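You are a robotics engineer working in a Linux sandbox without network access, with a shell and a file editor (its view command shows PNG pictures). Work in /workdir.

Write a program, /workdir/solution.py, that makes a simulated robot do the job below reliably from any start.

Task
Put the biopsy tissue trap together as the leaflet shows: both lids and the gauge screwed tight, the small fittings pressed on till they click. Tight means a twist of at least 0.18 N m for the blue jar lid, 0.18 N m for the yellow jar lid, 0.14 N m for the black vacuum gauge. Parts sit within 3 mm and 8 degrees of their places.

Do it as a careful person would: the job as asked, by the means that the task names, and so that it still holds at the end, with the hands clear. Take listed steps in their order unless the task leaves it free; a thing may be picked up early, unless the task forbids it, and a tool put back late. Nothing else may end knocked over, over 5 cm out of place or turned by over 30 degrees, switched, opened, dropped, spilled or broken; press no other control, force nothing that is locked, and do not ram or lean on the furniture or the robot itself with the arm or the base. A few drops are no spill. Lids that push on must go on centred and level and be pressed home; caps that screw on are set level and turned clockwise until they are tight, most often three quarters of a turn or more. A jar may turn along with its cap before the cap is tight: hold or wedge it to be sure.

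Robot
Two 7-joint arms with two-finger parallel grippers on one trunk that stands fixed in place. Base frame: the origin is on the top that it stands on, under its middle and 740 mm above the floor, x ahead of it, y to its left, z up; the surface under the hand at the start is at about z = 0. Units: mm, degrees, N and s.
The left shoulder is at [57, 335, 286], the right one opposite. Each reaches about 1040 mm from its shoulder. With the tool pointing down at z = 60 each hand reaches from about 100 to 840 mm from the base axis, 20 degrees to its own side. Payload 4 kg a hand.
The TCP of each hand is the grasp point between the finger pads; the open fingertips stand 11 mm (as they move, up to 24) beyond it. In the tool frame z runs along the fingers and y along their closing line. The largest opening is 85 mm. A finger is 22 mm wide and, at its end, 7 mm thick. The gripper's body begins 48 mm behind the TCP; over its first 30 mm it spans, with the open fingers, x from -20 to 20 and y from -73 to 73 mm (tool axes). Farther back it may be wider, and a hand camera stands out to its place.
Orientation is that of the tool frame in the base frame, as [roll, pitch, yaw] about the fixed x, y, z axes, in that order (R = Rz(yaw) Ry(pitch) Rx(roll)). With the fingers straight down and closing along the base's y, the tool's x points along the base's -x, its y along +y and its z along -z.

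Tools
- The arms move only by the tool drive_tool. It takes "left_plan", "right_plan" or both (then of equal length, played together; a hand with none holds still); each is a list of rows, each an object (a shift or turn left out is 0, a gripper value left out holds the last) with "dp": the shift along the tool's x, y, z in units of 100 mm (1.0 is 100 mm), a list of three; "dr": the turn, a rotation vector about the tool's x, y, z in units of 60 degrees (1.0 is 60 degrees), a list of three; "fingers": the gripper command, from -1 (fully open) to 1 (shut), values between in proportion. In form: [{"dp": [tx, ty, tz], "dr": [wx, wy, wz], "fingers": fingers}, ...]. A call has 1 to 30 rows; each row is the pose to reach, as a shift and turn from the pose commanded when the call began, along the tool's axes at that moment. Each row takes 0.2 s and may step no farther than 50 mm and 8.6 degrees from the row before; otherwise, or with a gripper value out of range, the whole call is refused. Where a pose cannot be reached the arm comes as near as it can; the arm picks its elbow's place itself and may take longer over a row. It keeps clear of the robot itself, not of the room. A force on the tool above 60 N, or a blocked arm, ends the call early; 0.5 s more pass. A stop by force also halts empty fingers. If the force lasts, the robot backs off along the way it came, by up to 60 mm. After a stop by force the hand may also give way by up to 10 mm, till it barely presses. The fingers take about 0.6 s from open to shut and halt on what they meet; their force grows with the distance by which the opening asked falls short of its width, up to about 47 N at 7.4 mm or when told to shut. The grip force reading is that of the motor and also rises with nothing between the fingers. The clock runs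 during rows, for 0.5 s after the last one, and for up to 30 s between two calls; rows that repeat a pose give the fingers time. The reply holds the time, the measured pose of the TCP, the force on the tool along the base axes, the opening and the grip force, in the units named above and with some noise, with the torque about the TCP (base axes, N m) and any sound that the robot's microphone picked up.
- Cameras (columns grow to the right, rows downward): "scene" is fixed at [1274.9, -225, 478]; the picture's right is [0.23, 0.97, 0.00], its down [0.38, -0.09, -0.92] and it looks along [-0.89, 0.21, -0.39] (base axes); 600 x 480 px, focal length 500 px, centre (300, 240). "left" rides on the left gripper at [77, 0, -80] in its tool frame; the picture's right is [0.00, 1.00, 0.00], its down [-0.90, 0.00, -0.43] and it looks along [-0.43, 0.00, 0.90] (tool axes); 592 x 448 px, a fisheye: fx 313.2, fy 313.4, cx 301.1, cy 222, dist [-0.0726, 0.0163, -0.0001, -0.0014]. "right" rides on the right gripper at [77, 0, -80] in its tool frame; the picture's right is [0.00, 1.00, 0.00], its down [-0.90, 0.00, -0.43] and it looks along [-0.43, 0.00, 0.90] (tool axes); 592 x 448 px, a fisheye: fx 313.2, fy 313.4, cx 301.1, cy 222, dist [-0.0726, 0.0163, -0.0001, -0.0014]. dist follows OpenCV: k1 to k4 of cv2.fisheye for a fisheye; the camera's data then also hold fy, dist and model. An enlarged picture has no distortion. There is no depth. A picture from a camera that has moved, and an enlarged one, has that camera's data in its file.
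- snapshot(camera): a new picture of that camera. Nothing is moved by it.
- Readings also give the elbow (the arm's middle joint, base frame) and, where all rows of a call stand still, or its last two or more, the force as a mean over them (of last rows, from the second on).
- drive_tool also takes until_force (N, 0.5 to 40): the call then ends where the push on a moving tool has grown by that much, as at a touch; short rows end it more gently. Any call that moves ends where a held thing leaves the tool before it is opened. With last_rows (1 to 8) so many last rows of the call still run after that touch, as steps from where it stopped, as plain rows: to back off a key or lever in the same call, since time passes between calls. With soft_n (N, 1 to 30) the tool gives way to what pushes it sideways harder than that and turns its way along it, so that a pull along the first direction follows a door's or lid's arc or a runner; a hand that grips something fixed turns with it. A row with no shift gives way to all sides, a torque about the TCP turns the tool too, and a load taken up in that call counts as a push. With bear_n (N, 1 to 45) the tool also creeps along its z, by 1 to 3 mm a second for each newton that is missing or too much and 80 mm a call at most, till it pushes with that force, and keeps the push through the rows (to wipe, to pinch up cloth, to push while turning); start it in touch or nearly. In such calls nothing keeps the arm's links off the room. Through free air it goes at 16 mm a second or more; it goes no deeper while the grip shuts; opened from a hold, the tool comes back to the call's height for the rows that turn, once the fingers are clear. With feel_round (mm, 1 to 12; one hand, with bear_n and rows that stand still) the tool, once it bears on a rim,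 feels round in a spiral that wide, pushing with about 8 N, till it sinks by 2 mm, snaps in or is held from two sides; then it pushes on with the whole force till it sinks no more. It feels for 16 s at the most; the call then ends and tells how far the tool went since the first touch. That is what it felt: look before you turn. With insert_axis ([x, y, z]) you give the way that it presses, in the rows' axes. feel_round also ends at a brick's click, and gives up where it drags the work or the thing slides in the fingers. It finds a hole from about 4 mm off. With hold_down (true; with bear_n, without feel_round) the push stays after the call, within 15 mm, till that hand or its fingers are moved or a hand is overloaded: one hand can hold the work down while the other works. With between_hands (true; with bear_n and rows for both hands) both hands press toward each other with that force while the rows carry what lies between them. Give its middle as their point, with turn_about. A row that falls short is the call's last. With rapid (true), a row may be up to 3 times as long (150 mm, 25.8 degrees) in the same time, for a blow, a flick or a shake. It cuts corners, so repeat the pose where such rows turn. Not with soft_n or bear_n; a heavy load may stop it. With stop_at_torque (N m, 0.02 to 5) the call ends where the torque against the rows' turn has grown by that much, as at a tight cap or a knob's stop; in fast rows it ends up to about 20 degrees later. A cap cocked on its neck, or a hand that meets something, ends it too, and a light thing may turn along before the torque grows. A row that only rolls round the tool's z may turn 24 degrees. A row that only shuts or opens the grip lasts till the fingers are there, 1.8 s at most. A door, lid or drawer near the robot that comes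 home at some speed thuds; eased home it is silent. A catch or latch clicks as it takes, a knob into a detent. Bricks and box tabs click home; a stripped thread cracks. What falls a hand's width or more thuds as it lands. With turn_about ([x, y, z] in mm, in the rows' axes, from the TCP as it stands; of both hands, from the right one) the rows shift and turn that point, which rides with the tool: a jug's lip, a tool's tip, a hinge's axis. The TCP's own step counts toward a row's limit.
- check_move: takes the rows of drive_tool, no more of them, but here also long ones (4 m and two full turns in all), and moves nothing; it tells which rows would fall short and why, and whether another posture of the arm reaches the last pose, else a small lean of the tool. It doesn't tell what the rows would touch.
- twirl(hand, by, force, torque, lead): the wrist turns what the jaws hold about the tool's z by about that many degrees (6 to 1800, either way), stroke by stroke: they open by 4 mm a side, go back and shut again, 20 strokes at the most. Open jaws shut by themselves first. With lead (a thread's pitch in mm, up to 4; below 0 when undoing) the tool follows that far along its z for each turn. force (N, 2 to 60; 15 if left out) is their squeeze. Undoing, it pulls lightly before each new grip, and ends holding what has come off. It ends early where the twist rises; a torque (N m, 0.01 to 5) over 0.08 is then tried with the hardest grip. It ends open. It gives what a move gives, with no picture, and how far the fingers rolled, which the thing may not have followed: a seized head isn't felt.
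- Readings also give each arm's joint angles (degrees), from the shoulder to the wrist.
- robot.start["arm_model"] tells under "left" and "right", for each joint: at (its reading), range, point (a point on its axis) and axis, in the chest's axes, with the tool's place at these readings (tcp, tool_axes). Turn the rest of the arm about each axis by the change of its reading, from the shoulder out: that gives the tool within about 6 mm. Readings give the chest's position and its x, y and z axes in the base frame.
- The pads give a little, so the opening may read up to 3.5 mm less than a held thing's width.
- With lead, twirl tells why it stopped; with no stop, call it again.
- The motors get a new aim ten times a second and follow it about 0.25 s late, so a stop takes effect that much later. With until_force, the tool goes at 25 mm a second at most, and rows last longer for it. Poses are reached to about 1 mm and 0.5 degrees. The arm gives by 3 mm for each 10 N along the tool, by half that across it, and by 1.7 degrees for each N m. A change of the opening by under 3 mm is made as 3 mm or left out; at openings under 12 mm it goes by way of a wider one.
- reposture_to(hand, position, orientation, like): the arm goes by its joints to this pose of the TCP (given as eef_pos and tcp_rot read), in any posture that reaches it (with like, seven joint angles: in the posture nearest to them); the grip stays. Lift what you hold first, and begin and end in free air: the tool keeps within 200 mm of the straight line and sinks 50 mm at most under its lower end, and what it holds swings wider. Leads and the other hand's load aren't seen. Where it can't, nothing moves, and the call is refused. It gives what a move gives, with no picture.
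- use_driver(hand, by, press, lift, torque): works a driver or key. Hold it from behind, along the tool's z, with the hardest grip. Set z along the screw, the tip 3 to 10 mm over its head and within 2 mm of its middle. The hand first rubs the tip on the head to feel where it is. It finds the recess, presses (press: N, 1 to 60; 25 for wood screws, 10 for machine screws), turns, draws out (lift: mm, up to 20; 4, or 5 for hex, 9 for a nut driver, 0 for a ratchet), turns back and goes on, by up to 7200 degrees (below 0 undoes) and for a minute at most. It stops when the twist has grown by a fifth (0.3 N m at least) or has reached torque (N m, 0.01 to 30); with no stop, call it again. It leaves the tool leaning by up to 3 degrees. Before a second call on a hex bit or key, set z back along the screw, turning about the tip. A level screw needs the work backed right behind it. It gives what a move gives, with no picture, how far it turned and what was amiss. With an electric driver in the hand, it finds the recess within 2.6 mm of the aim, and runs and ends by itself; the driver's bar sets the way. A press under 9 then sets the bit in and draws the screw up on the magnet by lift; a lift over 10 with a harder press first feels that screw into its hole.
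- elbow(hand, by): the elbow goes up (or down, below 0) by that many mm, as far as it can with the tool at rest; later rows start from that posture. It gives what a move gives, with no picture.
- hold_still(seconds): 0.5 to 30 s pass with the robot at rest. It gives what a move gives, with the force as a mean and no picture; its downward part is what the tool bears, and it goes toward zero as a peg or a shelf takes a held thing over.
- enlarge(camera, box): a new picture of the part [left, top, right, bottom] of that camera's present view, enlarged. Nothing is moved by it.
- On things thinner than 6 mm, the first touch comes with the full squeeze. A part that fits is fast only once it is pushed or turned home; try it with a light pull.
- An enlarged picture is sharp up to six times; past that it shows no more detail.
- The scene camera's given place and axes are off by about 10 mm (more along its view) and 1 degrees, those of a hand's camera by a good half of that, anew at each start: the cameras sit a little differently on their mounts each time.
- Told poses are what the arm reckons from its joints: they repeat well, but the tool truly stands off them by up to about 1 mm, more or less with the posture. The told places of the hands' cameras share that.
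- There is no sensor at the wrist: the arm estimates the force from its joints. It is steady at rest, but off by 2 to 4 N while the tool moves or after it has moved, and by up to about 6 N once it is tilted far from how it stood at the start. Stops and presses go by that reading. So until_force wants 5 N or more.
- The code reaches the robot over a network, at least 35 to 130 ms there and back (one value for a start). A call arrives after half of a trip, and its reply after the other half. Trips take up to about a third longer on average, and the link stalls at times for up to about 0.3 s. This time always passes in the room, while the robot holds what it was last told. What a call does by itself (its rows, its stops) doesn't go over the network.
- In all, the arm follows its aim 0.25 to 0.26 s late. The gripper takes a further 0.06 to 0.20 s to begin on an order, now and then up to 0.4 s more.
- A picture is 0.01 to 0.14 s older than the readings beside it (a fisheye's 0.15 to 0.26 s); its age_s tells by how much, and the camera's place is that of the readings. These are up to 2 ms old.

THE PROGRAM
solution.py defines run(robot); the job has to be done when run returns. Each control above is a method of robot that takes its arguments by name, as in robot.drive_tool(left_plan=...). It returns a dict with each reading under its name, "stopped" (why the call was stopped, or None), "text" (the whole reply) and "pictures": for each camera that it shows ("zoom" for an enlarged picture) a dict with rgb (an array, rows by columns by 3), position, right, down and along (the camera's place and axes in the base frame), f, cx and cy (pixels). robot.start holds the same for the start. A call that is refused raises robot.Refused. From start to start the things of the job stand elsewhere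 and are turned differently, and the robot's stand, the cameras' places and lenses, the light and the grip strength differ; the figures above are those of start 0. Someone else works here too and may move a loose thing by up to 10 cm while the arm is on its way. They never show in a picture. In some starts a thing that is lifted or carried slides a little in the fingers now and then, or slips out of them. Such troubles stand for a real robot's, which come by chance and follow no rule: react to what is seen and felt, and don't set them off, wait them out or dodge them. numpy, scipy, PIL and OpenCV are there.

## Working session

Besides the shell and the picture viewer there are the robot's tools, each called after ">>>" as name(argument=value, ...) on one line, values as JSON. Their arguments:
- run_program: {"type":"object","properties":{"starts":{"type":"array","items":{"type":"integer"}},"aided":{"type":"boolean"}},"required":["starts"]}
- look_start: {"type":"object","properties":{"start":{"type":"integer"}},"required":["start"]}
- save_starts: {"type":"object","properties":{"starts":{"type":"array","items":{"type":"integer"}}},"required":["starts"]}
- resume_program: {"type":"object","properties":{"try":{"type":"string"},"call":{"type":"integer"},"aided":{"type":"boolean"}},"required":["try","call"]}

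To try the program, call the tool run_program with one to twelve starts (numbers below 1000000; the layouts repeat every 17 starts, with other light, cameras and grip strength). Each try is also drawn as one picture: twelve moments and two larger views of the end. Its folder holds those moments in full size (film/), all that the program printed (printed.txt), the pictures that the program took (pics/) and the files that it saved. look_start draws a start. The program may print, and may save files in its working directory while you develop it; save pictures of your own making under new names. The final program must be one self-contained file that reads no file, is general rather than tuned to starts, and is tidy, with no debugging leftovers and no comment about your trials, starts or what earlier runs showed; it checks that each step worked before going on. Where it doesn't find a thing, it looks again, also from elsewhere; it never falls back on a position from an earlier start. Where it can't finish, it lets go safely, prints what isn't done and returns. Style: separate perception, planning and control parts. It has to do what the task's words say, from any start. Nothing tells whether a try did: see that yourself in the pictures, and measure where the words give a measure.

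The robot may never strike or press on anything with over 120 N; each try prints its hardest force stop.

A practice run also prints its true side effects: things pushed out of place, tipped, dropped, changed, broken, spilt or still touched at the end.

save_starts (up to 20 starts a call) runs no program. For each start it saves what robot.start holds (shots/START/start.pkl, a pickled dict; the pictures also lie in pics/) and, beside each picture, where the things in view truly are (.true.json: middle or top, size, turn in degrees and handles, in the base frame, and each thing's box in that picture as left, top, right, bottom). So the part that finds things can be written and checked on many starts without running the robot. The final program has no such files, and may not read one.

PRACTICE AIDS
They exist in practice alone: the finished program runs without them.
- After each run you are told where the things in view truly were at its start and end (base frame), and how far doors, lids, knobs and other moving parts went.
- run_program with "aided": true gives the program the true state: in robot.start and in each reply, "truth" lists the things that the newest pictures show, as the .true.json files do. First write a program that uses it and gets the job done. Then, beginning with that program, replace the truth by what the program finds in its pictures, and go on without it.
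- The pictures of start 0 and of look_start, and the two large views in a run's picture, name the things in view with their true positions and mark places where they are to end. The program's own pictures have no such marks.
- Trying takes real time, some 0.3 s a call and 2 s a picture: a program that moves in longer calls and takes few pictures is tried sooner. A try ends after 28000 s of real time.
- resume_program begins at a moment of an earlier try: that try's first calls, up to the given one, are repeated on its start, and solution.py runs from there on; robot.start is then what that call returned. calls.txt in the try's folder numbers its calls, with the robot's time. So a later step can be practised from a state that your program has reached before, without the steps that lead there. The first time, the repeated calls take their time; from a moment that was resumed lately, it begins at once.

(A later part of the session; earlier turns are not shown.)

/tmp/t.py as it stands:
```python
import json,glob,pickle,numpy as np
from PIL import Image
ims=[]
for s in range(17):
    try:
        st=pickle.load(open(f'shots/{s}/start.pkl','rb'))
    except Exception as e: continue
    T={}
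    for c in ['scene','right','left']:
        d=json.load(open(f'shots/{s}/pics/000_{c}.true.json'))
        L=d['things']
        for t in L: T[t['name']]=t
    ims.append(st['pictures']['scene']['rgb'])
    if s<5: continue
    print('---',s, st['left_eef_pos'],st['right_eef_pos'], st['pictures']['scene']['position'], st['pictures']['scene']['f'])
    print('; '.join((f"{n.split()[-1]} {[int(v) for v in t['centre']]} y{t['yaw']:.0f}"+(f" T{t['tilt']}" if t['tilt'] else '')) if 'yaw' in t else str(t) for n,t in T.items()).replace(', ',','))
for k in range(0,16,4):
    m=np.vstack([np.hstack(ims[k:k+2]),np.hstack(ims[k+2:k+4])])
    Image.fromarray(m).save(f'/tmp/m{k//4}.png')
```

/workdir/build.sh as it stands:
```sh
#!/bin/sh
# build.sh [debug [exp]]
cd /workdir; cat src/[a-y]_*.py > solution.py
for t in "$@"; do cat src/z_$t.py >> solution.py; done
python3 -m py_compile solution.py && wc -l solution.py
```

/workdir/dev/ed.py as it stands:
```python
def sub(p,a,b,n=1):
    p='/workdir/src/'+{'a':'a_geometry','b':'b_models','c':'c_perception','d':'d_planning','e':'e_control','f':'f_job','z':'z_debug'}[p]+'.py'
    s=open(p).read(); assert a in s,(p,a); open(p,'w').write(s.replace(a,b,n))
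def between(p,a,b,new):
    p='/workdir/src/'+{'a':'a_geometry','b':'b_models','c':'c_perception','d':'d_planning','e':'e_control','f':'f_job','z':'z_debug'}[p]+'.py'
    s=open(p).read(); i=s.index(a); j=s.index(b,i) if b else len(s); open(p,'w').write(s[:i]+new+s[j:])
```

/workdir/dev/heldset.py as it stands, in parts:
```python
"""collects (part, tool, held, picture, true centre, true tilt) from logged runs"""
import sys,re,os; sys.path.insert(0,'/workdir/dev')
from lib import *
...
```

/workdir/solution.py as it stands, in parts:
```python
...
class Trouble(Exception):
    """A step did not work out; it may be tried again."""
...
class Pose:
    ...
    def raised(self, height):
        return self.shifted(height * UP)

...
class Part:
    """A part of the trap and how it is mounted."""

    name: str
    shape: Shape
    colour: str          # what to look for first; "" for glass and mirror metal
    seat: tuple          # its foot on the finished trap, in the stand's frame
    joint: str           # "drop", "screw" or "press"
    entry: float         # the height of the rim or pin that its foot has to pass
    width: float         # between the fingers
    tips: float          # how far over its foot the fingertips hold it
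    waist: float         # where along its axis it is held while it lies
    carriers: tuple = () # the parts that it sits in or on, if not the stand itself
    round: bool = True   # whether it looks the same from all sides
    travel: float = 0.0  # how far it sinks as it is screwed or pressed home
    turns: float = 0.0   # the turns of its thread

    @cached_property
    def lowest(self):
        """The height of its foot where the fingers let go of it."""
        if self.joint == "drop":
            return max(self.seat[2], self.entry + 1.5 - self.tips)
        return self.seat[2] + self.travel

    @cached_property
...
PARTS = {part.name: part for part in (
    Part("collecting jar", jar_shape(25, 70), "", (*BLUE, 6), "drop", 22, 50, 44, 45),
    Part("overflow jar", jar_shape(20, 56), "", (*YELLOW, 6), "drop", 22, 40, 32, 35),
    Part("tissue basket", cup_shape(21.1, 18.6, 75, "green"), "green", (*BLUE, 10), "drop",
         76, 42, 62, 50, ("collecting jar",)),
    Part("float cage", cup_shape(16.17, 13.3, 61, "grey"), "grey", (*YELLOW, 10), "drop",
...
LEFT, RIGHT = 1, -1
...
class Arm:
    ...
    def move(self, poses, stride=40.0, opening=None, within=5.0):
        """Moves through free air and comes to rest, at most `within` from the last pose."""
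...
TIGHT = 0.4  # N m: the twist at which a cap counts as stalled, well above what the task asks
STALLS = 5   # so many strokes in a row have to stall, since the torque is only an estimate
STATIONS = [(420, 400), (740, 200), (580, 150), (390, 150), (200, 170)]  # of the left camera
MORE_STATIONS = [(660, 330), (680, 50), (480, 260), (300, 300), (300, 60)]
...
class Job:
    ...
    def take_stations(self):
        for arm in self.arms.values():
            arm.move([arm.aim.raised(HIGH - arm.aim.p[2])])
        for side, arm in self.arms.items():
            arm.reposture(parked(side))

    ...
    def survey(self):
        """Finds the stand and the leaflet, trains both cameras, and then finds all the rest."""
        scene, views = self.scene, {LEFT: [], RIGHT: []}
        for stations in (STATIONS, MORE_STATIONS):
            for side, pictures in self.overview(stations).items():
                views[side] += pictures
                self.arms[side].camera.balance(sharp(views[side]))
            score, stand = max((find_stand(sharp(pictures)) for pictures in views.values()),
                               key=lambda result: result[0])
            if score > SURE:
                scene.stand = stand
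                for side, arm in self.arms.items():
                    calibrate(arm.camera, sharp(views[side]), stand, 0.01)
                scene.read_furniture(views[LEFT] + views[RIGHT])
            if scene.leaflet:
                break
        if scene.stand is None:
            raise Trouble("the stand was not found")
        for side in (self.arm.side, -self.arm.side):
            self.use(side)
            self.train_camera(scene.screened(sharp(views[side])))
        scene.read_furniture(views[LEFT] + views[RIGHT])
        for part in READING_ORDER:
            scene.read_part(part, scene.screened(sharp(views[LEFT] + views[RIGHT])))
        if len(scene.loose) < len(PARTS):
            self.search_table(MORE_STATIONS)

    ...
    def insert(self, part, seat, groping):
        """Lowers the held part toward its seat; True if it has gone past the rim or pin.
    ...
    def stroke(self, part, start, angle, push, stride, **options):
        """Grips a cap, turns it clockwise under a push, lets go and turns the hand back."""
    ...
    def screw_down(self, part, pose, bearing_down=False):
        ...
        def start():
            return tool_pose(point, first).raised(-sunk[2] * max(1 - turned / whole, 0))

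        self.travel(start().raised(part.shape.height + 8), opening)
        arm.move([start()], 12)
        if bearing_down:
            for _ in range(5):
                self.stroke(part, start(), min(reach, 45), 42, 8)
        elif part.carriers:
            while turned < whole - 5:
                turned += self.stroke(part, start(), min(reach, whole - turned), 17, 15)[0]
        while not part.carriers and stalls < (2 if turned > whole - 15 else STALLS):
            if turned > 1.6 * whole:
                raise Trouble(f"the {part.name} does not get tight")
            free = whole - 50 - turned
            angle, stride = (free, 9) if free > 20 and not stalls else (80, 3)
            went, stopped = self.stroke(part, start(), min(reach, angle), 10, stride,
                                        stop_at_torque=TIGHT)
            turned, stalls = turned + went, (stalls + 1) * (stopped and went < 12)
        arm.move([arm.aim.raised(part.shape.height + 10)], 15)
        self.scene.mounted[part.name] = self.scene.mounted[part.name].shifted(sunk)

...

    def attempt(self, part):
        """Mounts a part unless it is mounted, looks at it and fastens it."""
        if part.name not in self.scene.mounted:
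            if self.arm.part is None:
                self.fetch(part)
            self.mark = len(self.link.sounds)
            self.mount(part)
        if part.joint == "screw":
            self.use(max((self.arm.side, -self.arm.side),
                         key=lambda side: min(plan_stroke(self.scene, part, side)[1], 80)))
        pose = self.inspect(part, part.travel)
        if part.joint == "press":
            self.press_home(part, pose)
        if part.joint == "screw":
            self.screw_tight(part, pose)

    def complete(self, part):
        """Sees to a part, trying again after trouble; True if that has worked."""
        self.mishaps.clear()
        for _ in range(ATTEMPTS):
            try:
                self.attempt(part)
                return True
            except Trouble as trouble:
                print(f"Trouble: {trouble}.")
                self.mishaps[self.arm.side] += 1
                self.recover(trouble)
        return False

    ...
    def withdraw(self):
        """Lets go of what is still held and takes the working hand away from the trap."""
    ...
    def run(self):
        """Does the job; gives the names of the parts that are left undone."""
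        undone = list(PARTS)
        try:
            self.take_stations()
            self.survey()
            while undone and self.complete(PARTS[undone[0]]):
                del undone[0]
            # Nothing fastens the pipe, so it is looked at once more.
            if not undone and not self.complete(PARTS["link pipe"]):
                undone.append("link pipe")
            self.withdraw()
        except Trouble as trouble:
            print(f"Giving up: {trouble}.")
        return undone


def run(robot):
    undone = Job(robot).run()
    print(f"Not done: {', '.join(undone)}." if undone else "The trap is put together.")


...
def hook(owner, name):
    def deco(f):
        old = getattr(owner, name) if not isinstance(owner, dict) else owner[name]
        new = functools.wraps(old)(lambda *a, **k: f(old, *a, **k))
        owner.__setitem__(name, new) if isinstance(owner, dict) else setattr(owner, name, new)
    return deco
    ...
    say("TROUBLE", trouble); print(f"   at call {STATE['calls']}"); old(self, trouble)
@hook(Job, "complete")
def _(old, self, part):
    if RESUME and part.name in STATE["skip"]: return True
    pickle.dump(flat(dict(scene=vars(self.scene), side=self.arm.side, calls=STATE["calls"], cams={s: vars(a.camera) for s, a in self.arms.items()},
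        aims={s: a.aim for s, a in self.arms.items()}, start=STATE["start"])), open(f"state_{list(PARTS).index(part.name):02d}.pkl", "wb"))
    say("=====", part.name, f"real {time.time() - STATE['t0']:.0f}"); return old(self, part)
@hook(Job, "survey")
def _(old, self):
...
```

```bash
cd /workdir; cat src/a_geometry.py; sed -n 310,376p src/c_perception.py
```

```text
"""Puts the biopsy tissue trap together with a two-armed robot.

The file has five parts: geometry, models of the things, perception, planning and control,
followed by the job that ties them together. Units are mm, degrees and N throughout.
"""
from collections import Counter
from contextlib import contextmanager
from copy import copy
from dataclasses import dataclass, replace
from functools import cached_property, lru_cache
from itertools import groupby

import cv2
import numpy as np
from scipy.optimize import least_squares
from scipy.spatial import ConvexHull, cKDTree
from scipy.spatial.distance import cdist
from scipy.spatial.transform import Rotation


class Trouble(Exception):
    """A step did not work out; it may be tried again."""


# ======================================================================================
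# Geometry
# ======================================================================================

UP = np.array([0.0, 0.0, 1.0])


def turn(x=0.0, y=0.0, z=0.0):
    """The rotation matrix of a rotation vector."""
    return Rotation.from_rotvec([x, y, z], degrees=True).as_matrix()


def turn_of(matrix):
    """The rotation vector of a rotation matrix."""
    return Rotation.from_matrix(matrix).as_rotvec(degrees=True)


def wrap(angle):
    return (angle + 180.0) % 360.0 - 180.0


def norm(vectors):
    return np.linalg.norm(vectors, axis=-1)


def unit(vectors):
    return vectors / (norm(vectors)[..., None] + 1e-12)


def bearing(vector):
    """The direction of a vector as seen from above."""
    return np.degrees(np.arctan2(vector[1], vector[0]))


def heading(angle):
    """The level unit vector with that bearing."""
    return turn(z=angle)[:, 0]


def lattice(*axes):
    """All combinations of the values on the axes, one per row."""
    return np.stack(np.meshgrid(*axes, indexing="ij"), -1).reshape(-1, len(axes)).astype(float)


def spread(low, high, step):
    """The middles of equal pieces, at most a step long, that fill an interval."""
    count = max(1, int(np.ceil((high - low) / step)))
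    return low + (high - low) * (np.arange(count) + 0.5) / count


class Pose:
    """A rigid placement with rotation R and position p; `@` applies it to poses or points."""

    def __init__(self, R=None, p=(0, 0, 0)):
        self.R = np.eye(3) if R is None else np.array(R, float)
        self.p = np.array(p, float)

    def __matmul__(self, other):
        if isinstance(other, Pose):
            return Pose(self.R @ other.R, self.R @ other.p + self.p)
        return np.asarray(other, float) @ self.R.T + self.p

    @property
    def inverse(self):
        return Pose(self.R.T, -self.R.T @ self.p)

    @property
    def axis(self):
        return self.R[:, 2]

    @property
    def tilt(self):
        """The angle between the z axis and the vertical."""
        return np.degrees(np.arccos(np.clip(self.R[2, 2], -1, 1)))

    def shifted(self, shift):
        return Pose(self.R, self.p + shift)

    def raised(self, height):
        return self.shifted(height * UP)

    def turned(self, rotation, about):
        """This pose, turned about a point of the outer frame."""
        return Pose(rotation @ self.R, about + rotation @ (self.p - about))

    def nudged(self, change, about=(0, 0, 0)):
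        """This pose after a shift and a turn (six numbers) in its own axes."""
        return self @ Pose().turned(turn(*change[3:]), np.array(about, float)).shifted(change[:3])


class Lathe:
    """A solid of revolution; its profile lists (radius, height, colour of the next stretch)."""

    GRAIN = 0.1

    def __init__(self, profile, pose=Pose(), clear=False, smooth=()):
        self.profile = np.array([corner[:2] for corner in profile], float)
        self.colours = [corner[2] if len(corner) > 2 else None for corner in profile]
        self.pose, self.clear = pose, clear
        self.creases = [corner for k, corner in enumerate(self.profile)
                        if corner[0] > 0 and k not in smooth]

    def stretches(self):
        return zip(self.profile, self.profile[1:], self.colours)

    @staticmethod
    def _swept(radius, height, angle):
        return np.stack(np.broadcast_arrays(
            radius * np.cos(angle), radius * np.sin(angle), height), -1)

    def outline(self, eye, step):
        """Points on the creases and silhouettes seen from the eye, and their directions."""
        eye = self.pose.inverse @ eye
        points, tangents = [np.zeros((0, 3))], [np.zeros((0, 3))]
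        for radius, height in self.creases:
            angles = spread(0, 2 * np.pi, min(step / radius, 0.8))
            points.append(self._swept(radius, height, angles))
            tangents.append(self._swept(1, 0, angles + np.pi / 2))
        for (r0, z0), (r1, z1), _ in self.stretches():
            if z1 - z0 < 1.5:
                continue
            slope = (r1 - r0) / (z1 - z0)
            cosine = (r0 + slope * (eye[2] - z0)) / (norm(eye[:2]) + 1e-9)
            heights = spread(z0, z1, step)
            for side in (-1, 1) if abs(cosine) < 1 else ():
                angle = np.arctan2(eye[1], eye[0]) + side * np.arccos(cosine)
                points.append(self._swept(r0 + slope * (heights - z0), heights, angle))
                tangents.append(self._swept(slope + 0 * heights, 1, angle))
        return self.pose @ np.vstack(points), np.vstack(tangents) @ self.pose.R.T

    def skin(self, step):
        """Patches of surface points, each with its normals and its colour."""
        for start, end, colour in self.stretches():
            along = unit(end - start)
            for way in spread(0, norm(end - start), step):
                radius, height = start + way * along
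                angles = spread(0, 2 * np.pi, step / max(radius, 1))
                yield (self.pose @ self._swept(radius, height, angles),
                       self._swept(along[1], -along[0], angles) @ self.pose.R.T, colour)

    @cached_property
    def _section(self):
        corners = np.vstack([self.profile, self.profile[[-1, 0]] * [0, 1] - [1, 0]])
        corners = np.round((corners - [0, self.profile[:, 1].min() - 1]) / self.GRAIN)
        section = np.zeros(corners.max(0)[::-1].astype(int) + 5, np.uint8)
        cv2.fillPoly(section, [corners.astype(np.int32)], 1)
        return cv2.erode(section, np.ones((3, 3))) > 0

    def blocks(self, points, eye):
        """Whether this solid lies between each point and the eye."""
        points, eye = self.pose.inverse @ points, self.pose.inverse @ eye
        rays, size = unit(eye - points), norm(self.profile).max()
        hidden = (norm(np.cross(points, rays)) < size) & (not self.clear)
        points, rays = points[hidden], rays[hidden]
        first = np.maximum(-(points * rays).sum(1, keepdims=True) - size, 0)
        ways = first + np.r_[np.arange(0.4, 4, 0.5), np.arange(4, 2 * size, 1.8)]
        ways = np.minimum(ways, norm(eye - points)[:, None])
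        probes = points[:, None] + rays[:, None] * ways[..., None]
        rows = (probes[..., 2] - self.profile[:, 1].min() + 1) / self.GRAIN + 0.5
        columns = np.hypot(probes[..., 0], probes[..., 1]) / self.GRAIN + 0.5
        height, width = self._section.shape
        hidden[hidden] = self._section[np.clip(rows, 0, height - 1).astype(int),
                                       np.minimum(columns, width - 1).astype(int)].any(1)
        return hidden


class Block:
    """A cuboid, given by its extent along each of its axes."""

    def __init__(self, x, y, z, colour=None, pose=Pose()):
        self.low, self.high = np.sort(np.array([x, y, z], float)).T
        self.colour, self.pose = colour, pose

    @property
    def corners(self):
        return self.pose @ lattice(*zip(self.low, self.high))

    def _grid(self, step, spanned, ends):
        return lattice(*[spread(self.low[k], self.high[k], step) if k in spanned else ends(k)
                         for k in range(3)])

    def outline(self, eye, step):
        edges = [self._grid(step, [k], lambda j: [self.low[j], self.high[j]]) for k in range(3)]
        tangents = np.repeat(self.pose.R.T, [len(edge) for edge in edges], axis=0)
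        return self.pose @ np.vstack(edges), tangents

    def skin(self, step):
        for k in range(3):
            for side, end in ((-1, self.low[k]), (1, self.high[k])):
                face = self._grid(step, {0, 1, 2} - {k}, lambda _: [end])
                yield self.pose @ face, face * 0 + side * self.pose.R[:, k], self.colour

    def blocks(self, points, eye):
        points, eye = self.pose.inverse @ points, self.pose.inverse @ eye
        rays = eye - points + 1e-9
        near, far = (self.low + 0.1 - points) / rays, (self.high - 0.1 - points) / rays
        return (np.maximum(np.minimum(near, far).max(-1), 0)
                < np.minimum(np.maximum(near, far).min(-1), 1))


class Shape:
    """A rigid thing made of lathes and blocks. `grain` is the spacing of its sample points."""

    def __init__(self, *solids, grain=2.5):
        self.solids, self.grain = solids, grain
        patches = [patch for solid in solids for patch in solid.skin(grain)]
        self.points = np.vstack([patch[0] for patch in patches])
        self.normals = np.vstack([patch[1] for patch in patches])
        self.colours = np.concatenate([[patch[2] or ""] * len(patch[0]) for patch in patches])
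        self.middle = (self.points.min(0) + self.points.max(0)) / 2
        self.height = self.points[:, 2].max()
        self.radius = norm(self.points - self.middle).max()

    def blocks(self, points, eye):
        return np.any([solid.blocks(points, eye) for solid in self.solids], axis=0)

    def outline(self, eye, step):
        """The edge points that the shape does not hide itself, and their directions."""
        points, tangents = map(np.vstack, zip(*[s.outline(eye, step) for s in self.solids]))
        shown = ~self.blocks(points, eye)
        return points[shown], tangents[shown]

    def coloured_spots(self, eye, count=90):
        """Some surface points of known colour that face the eye, and their colours."""
        facing = (unit(eye - self.points) * self.normals).sum(1) > 0.35
        chosen = np.flatnonzero(facing & (self.colours != ""))
        chosen = chosen[::max(1, len(chosen) // count)]
        chosen = chosen[~self.blocks(self.points[chosen], eye)]
        return self.points[chosen], self.colours[chosen]
        return sorted((cls.cells[labels.ravel() == k] for k in range(1, count)), key=len)[::-1]

    @classmethod
    def under(cls, points, margin=0.0):
        """The cells within a margin of the convex outline of some points."""
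        inside = np.arange(len(cls.cells))
        for *normal, offset in ConvexHull(np.asarray(points)[:, :2]).equations:
            inside = inside[cls.cells[inside] @ normal + offset < margin]
        return np.bincount(inside, minlength=len(cls.cells)).reshape(cls.size) > 0


def level_slack(shift, twist, height=0.05):
    """The slack of a thing that stands on a level top."""
    return [shift, shift, height, 0.02, 0.02, twist]


def best_of(shape, guesses, pictures, slack, reaches, tolerance):
    """Refines each (score, pose) guess and gives the best as (score, pose)."""
    results = [(0.0, None)]
    for _, guess in guesses:
        views = in_view(shape, guess, pictures)[:5]
        pose = refine(shape, guess, views, slack, reaches)
        results.append((match(shape, pose, views, tolerance)[0], pose))
    return max(results, key=lambda result: result[0])


def track(shape, pose, pictures, reach, twist, step=3.0):
    """Finds a large, level thing within a shift of `reach` and a turn of `twist` from a pose."""
    pictures, middle = in_view(shape, pose, pictures)[:5], pose @ shape.middle
    stride = np.degrees(1.5 * step / shape.radius)
    poses = [pose.turned(turn(z=angle), middle) for angle in spread(-twist, twist, stride)]
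    return best_of(shape, sweep(shape, poses, pictures, reach, step, 2), pictures,
                   level_slack(5, 3), step * np.array([1.6, 1.2, 0.8, 0.5, 0.3]), step / 3)


def sighting(picture, stand):
    """The stand as one picture shows it through a camera that may sit askew; (score, pose)."""
    rough = sweep(STAND, [stand], [picture], 24, 3.0)[0][1]
    pose = refine(STAND, rough, [picture], [5, 5, 12, 1.5, 1.5, 2], (6, 4, 3, 2, 1.2, 0.8, 0.5))
    return match(STAND, pose, [picture], 1.0)[0], pose


def find_stand(pictures):
    """Finds the empty stand by its blue and its yellow ring; gives (score, pose)."""
    def rings(colour, radius):
        ways = np.arange(-10, 11) * Plan.CELL
        hoop = np.exp(-((np.hypot(ways, ways[:, None]) - radius) / 5) ** 2)
        heat = cv2.filter2D(Plan.share(pictures, [colour], 18), -1, hoop / hoop.sum())
        return Plan.peaks(heat, 2, 40, 4)

    results, yellows = [(0.0, None)], rings("yellow", 22.5)
    for blue in rings("blue", 27.5):
        for yellow in yellows:
            if abs(norm(yellow - blue) - (YELLOW_X - BLUE_X)) < 14:
                between = Pose(turn(z=bearing(yellow - blue)), (*(blue + yellow) / 2, 0))
                guess = between @ Pose(p=(0, -RING_Y, 0))
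                results.append(track(EMPTY_STAND, guess, pictures, 9, 8))
    stand = max(results, key=lambda result: result[0])[1]
    views = in_view(STAND, stand, pictures) if stand else []
    return max([sighting(picture, stand)[0] for picture in views], default=0.0), stand


def calibrate(camera, pictures, stand, stand_slack):
    """Corrects the camera's mount so that its pictures agree on the stand; gives the stand."""
    marks, sightings = lattice([-80, 80], [-50, 50], [0, 25]), []
    for picture in in_view(STAND, stand, pictures):
        score, pose = sighting(picture, stand)
```

```bash
cd /workdir; ./build.sh; python3 -m pyflakes solution.py 2>&1 | head; python3 - <<'EOF'
import ast,re,collections
s=open('/workdir/solution.py').read(); t=ast.parse(s)
names=collections.Counter(re.findall(r'[A-Za-z_]\w*',s))
for n in ast.walk(t):
    if isinstance(n,(ast.FunctionDef,ast.ClassDef)) and names[n.name]<2: print('unused def',n.name)
    if isinstance(n,ast.Name) and isinstance(n.ctx,ast.Store) and names[n.id]<2: print('unused var',n.id,n.lineno)
    if isinstance(n,ast.alias) and names[n.asname or n.name]<2: print('unused import',n.name)
    if isinstance(n,ast.FunctionDef):
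        used={x.id for x in ast.walk(n) if isinstance(x,ast.Name) and isinstance(x.ctx,ast.Load)}
        for a in n.args.args:
            if a.arg not in used and a.arg not in('self','cls'): print('unused arg',n.name,a.arg)
        for x in ast.walk(n):
            if isinstance(x,ast.Name) and isinstance(x.ctx,ast.Store) and x.id not in used and x.id!='_': print('unused local',n.name,x.id)
EOF
grep -nE "open\(|pickle|truth|start [0-9]|trial|debug" solution.py; grep -n "#" solution.py | grep -v "=====" | cut -c1-130
```

```text
2442 solution.py
python3.13: No module named pyflakes
unused def __matmul__
unused arg outline eye
26:# Geometry
257:# Models of the things
325:STAND = stand_shape((None, None))  # the jars hide the colours of its rings
332:# The robot's own mast and the two columns that carry its arms.
350:    colour: str          # what to look for first; "" for glass and mirror metal
351:    seat: tuple          # its foot on the finished trap, in the stand's frame
352:    joint: str           # "drop", "screw" or "press"
353:    entry: float         # the height of the rim or pin that its foot has to pass
354:    width: float         # between the fingers
355:    tips: float          # how far over its foot the fingertips hold it
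356:    waist: float         # where along its axis it is held while it lies
357:    carriers: tuple = () # the parts that it sits in or on, if not the stand itself
358:    round: bool = True   # whether it looks the same from all sides
359:    travel: float = 0.0  # how far it sinks as it is screwed or pressed home
360:    turns: float = 0.0   # the turns of its thread
431:# Perception
434:# Scores of a match that needs no rival, of a good one, and of one that is worth believing.
437:# Ranges of hue and of saturation, once the table's colour is balanced to TABLE_RGB.
951:        self.heap = np.zeros(Plan.size, bool)  # cells under bulky things of unknown shape
953:        self.loose = {}    # name: pose in the base frame
954:        self.mounted = {}  # name: pose in the stand's frame
1089:# Planning
1096:HIGH = 380.0     # a height at which the hands are well above everything on the table
1097:SIDEWAYS = 62.0  # the lean from which on a hand counts as coming from the side
1098:CAP_PLAY = 12.0  # how much wider than a cap the fingers open between two strokes
1099:SAG = 50.0       # how far the elbow may sink below its planned place
1100:WINDING = 30.0   # the length of a stroke beside the hand that holds the jar
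1214:    then: Pose = None   # the pose that the part at hand is to be left in
1215:    width: float = 0.0  # of what the fingers shut on
1641:# Control
1644:CREEP, GIVE = 0.1, 0.15  # mm that the tool moves sideways per N along it, and per N across it
1645:YIELD = 0.3              # mm that it moves along its axis per N along it
1679:        self.aim = self.pose  # the pose that the arm was last told to take
1680:        self.part, self.held = None, None  # what it holds, and its pose in the tool's frame
1681:        self.width = 0.0  # the opening at its last grip
1742:            # The aim is not reported; while the arm runs free it is pulled toward the readings.
1874:# The job
1878:TIGHT = 0.4  # N m: the twist at which a cap counts as stalled, well above what the task asks
1879:STALLS = 5   # so many strokes in a row have to stall, since the torque is only an estimate
1880:STATIONS = [(420, 400), (740, 200), (580, 150), (390, 150), (200, 170)]  # of the left camera
1882:# Bright colours are read first, so that the plain and the clear parts have few places left.
1894:        self.arm = self.arms[LEFT]  # the one at work
1895:        self.mark = 0               # how many sounds were heard before the latest part went on
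1896:        self.hold = None            # how the other one holds a jar, while it does
1897:        self.holds = {}             # name of a lid: the holds on its jar that have been tried
1898:        self.mishaps = Counter()    # side: how often that hand has failed at the present part
1899:        self.last_seen = {}         # name: where a part that has gone missing was last
1901:    # ---------------------------------------------------------------- moving about
1940:    # ---------------------------------------------------------------- getting an overview
2013:    # ---------------------------------------------------------------- fetching a part
2120:    # ---------------------------------------------------------------- mounting it
2217:    # ---------------------------------------------------------------- fastening it
2359:    # ---------------------------------------------------------------- the whole job
2431:            # Nothing fastens the pipe, so it is looked at once more.
```

```bash
cd /workdir; cp -r src /tmp/src_backup_050; python3 - <<'EOF'
import sys; sys.path.insert(0,'/workdir/dev')
from ed import *
sub('f','''        scene, views = self.scene, {LEFT: [], RIGHT: []}
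        for stations in (STATIONS, MORE_STATIONS):
''','''        scene, views = self.scene, {LEFT: [], RIGHT: []}
        self.take_stations()
        for stations in (STATIONS, MORE_STATIONS):
''')
between('f','        while not part.carriers and stalls <','        arm.move([arm.aim.raised(part.shape.height + 10)], 15)','''        else:
            while stalls < (2 if turned > whole - 15 else STALLS):
                if turned > 1.6 * whole:
                    raise Trouble(f"the {part.name} does not get tight")
                free = whole - 50 - turned
                angle, stride = (free, 9) if free > 20 and not stalls else (80, 3)
                went, stopped = self.stroke(part, start(), min(reach, angle), 10, stride,
                                            stop_at_torque=TIGHT)
                turned, stalls = turned + went, (stalls + 1) * (stopped and went < 12)
''')
sub('f','''    def attempt(self, part):
''','''    def see_to(self, part):
''')
sub('f','''    def complete(self, part):
        """Sees to a part, trying again after trouble; True if that has worked."""
''','''    def persist(self, step, *arguments):
        """Takes a step, trying again after trouble; True if that has worked."""
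''')
sub('f','''                self.attempt(part)
''','''                step(*arguments)
''')
sub('f','''how often that hand has failed at the present part''','''how often that hand has failed at the present step''')
between('f','''        undone = list(PARTS)
        try:''','''

def run(robot):''','''        undone = list(PARTS)
        if self.persist(self.survey):
            while undone and self.persist(self.see_to, PARTS[undone[0]]):
                del undone[0]
        # Nothing fastens the pipe, so it is looked at once more.
        if not undone and not self.persist(self.see_to, PARTS["link pipe"]):
            undone.append("link pipe")
        self.withdraw()
        return undone
''')
between('b','    name: str\n','\n    @cached_property\n    def lowest','''    name: str
    shape: Shape
    colour: str           # what to look for first; "" for glass and mirror metal
    seat: tuple           # its foot on the finished trap, in the stand's frame
    joint: str            # "drop", "screw" or "press"
    entry: float          # the height of the rim or pin that its foot has to pass
    width: float          # between the fingers
    tips: float           # how far over its foot the fingertips hold it
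    waist: float          # where along its axis it is held while it lies
    carriers: tuple = ()  # the parts that it sits in or on, if not the stand itself
    round: bool = True    # whether it looks the same from all sides
    travel: float = 0.0   # how far it sinks as it is screwed or pressed home
    turns: float = 0.0    # the turns of its thread
''')
sub('z','''@hook(Job, "complete")
def _(old, self, part):
''','''@hook(Job, "persist")
def _(old, self, step, part=None):
    if part is None: return old(self, step)
''')
sub('z','''return old(self, part)
@hook(Job, "survey")''','''return old(self, step, part)
@hook(Job, "survey")''')
EOF
awk 'length>100' src/[a-f]_*.py; ./build.sh; diff -r /tmp/src_backup_050 src | grep -v "^[<>] *$" | head -120; python3 -c "import solution; print(solution.run)"; tail -25 solution.py
```

```text
2440 solution.py
diff -r /tmp/src_backup_050/b_models.py src/b_models.py
97,107c97,107
<     colour: str          # what to look for first; "" for glass and mirror metal
<     seat: tuple          # its foot on the finished trap, in the stand's frame
<     joint: str           # "drop", "screw" or "press"
<     entry: float         # the height of the rim or pin that its foot has to pass
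<     width: float         # between the fingers
<     tips: float          # how far over its foot the fingertips hold it
<     waist: float         # where along its axis it is held while it lies
<     carriers: tuple = () # the parts that it sits in or on, if not the stand itself
<     round: bool = True   # whether it looks the same from all sides
<     travel: float = 0.0  # how far it sinks as it is screwed or pressed home
<     turns: float = 0.0   # the turns of its thread
---
>     colour: str           # what to look for first; "" for glass and mirror metal
>     seat: tuple           # its foot on the finished trap, in the stand's frame
>     joint: str            # "drop", "screw" or "press"
>     entry: float          # the height of the rim or pin that its foot has to pass
>     width: float          # between the fingers
>     tips: float           # how far over its foot the fingertips hold it
>     waist: float          # where along its axis it is held while it lies
>     carriers: tuple = ()  # the parts that it sits in or on, if not the stand itself
>     round: bool = True    # whether it looks the same from all sides
>     travel: float = 0.0   # how far it sinks as it is screwed or pressed home
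>     turns: float = 0.0    # the turns of its thread
diff -r /tmp/src_backup_050/f_job.py src/f_job.py
28c28
<         self.mishaps = Counter()    # side: how often that hand has failed at the present part
---
>         self.mishaps = Counter()    # side: how often that hand has failed at the present step
85a86
>         self.take_stations()
403,410c404,412
<         while not part.carriers and stalls < (2 if turned > whole - 15 else STALLS):
<             if turned > 1.6 * whole:
<                 raise Trouble(f"the {part.name} does not get tight")
<             free = whole - 50 - turned
<             angle, stride = (free, 9) if free > 20 and not stalls else (80, 3)
<             went, stopped = self.stroke(part, start(), min(reach, angle), 10, stride,
<                                         stop_at_torque=TIGHT)
<             turned, stalls = turned + went, (stalls + 1) * (stopped and went < 12)
---
>         else:
>             while stalls < (2 if turned > whole - 15 else STALLS):
>                 if turned > 1.6 * whole:
>                     raise Trouble(f"the {part.name} does not get tight")
>                 free = whole - 50 - turned
>                 angle, stride = (free, 9) if free > 20 and not stalls else (80, 3)
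>                 went, stopped = self.stroke(part, start(), min(reach, angle), 10, stride,
>                                             stop_at_torque=TIGHT)
>                 turned, stalls = turned + went, (stalls + 1) * (stopped and went < 12)
491c493
<     def attempt(self, part):
---
>     def see_to(self, part):
507,508c509,510
<     def complete(self, part):
<         """Sees to a part, trying again after trouble; True if that has worked."""
---
>     def persist(self, step, *arguments):
>         """Takes a step, trying again after trouble; True if that has worked."""
512c514
<                 self.attempt(part)
---
>                 step(*arguments)
556,559c558,559
<         try:
<             self.take_stations()
<             self.survey()
<             while undone and self.complete(PARTS[undone[0]]):
---
>         if self.persist(self.survey):
>             while undone and self.persist(self.see_to, PARTS[undone[0]]):
561,566c561,564
<             # Nothing fastens the pipe, so it is looked at once more.
<             if not undone and not self.complete(PARTS["link pipe"]):
<                 undone.append("link pipe")
<             self.withdraw()
<         except Trouble as trouble:
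<             print(f"Giving up: {trouble}.")
---
>         # Nothing fastens the pipe, so it is looked at once more.
>         if not undone and not self.persist(self.see_to, PARTS["link pipe"]):
>             undone.append("link pipe")
>         self.withdraw()
diff -r /tmp/src_backup_050/z_debug.py src/z_debug.py
113,114c113,115
< @hook(Job, "complete")
< def _(old, self, part):
---
> @hook(Job, "persist")
> def _(old, self, step, part=None):
>     if part is None: return old(self, step)
118c119
<     say("=====", part.name, f"real {time.time() - STATE['t0']:.0f}"); return old(self, part)
---
>     say("=====", part.name, f"real {time.time() - STATE['t0']:.0f}"); return old(self, step, part)
<function run at 0x7f5208b0ee80>
        """Lets go of what is still held and takes the working hand away from the trap."""
        for _ in range(3):
            try:
                if self.arm.part:
                    self.put_down(Pose(p=self.arm.pose.p))
                return self.park()
            except Trouble as trouble:
                self.recover(trouble)

    def run(self):
        """Does the job; gives the names of the parts that are left undone."""
        undone = list(PARTS)
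        if self.persist(self.survey):
            while undone and self.persist(self.see_to, PARTS[undone[0]]):
                del undone[0]
        # Nothing fastens the pipe, so it is looked at once more.
        if not undone and not self.persist(self.see_to, PARTS["link pipe"]):
            undone.append("link pipe")
        self.withdraw()
        return undone


def run(robot):
    undone = Job(robot).run()
    print(f"Not done: {', '.join(undone)}." if undone else "The trap is put together.")
```

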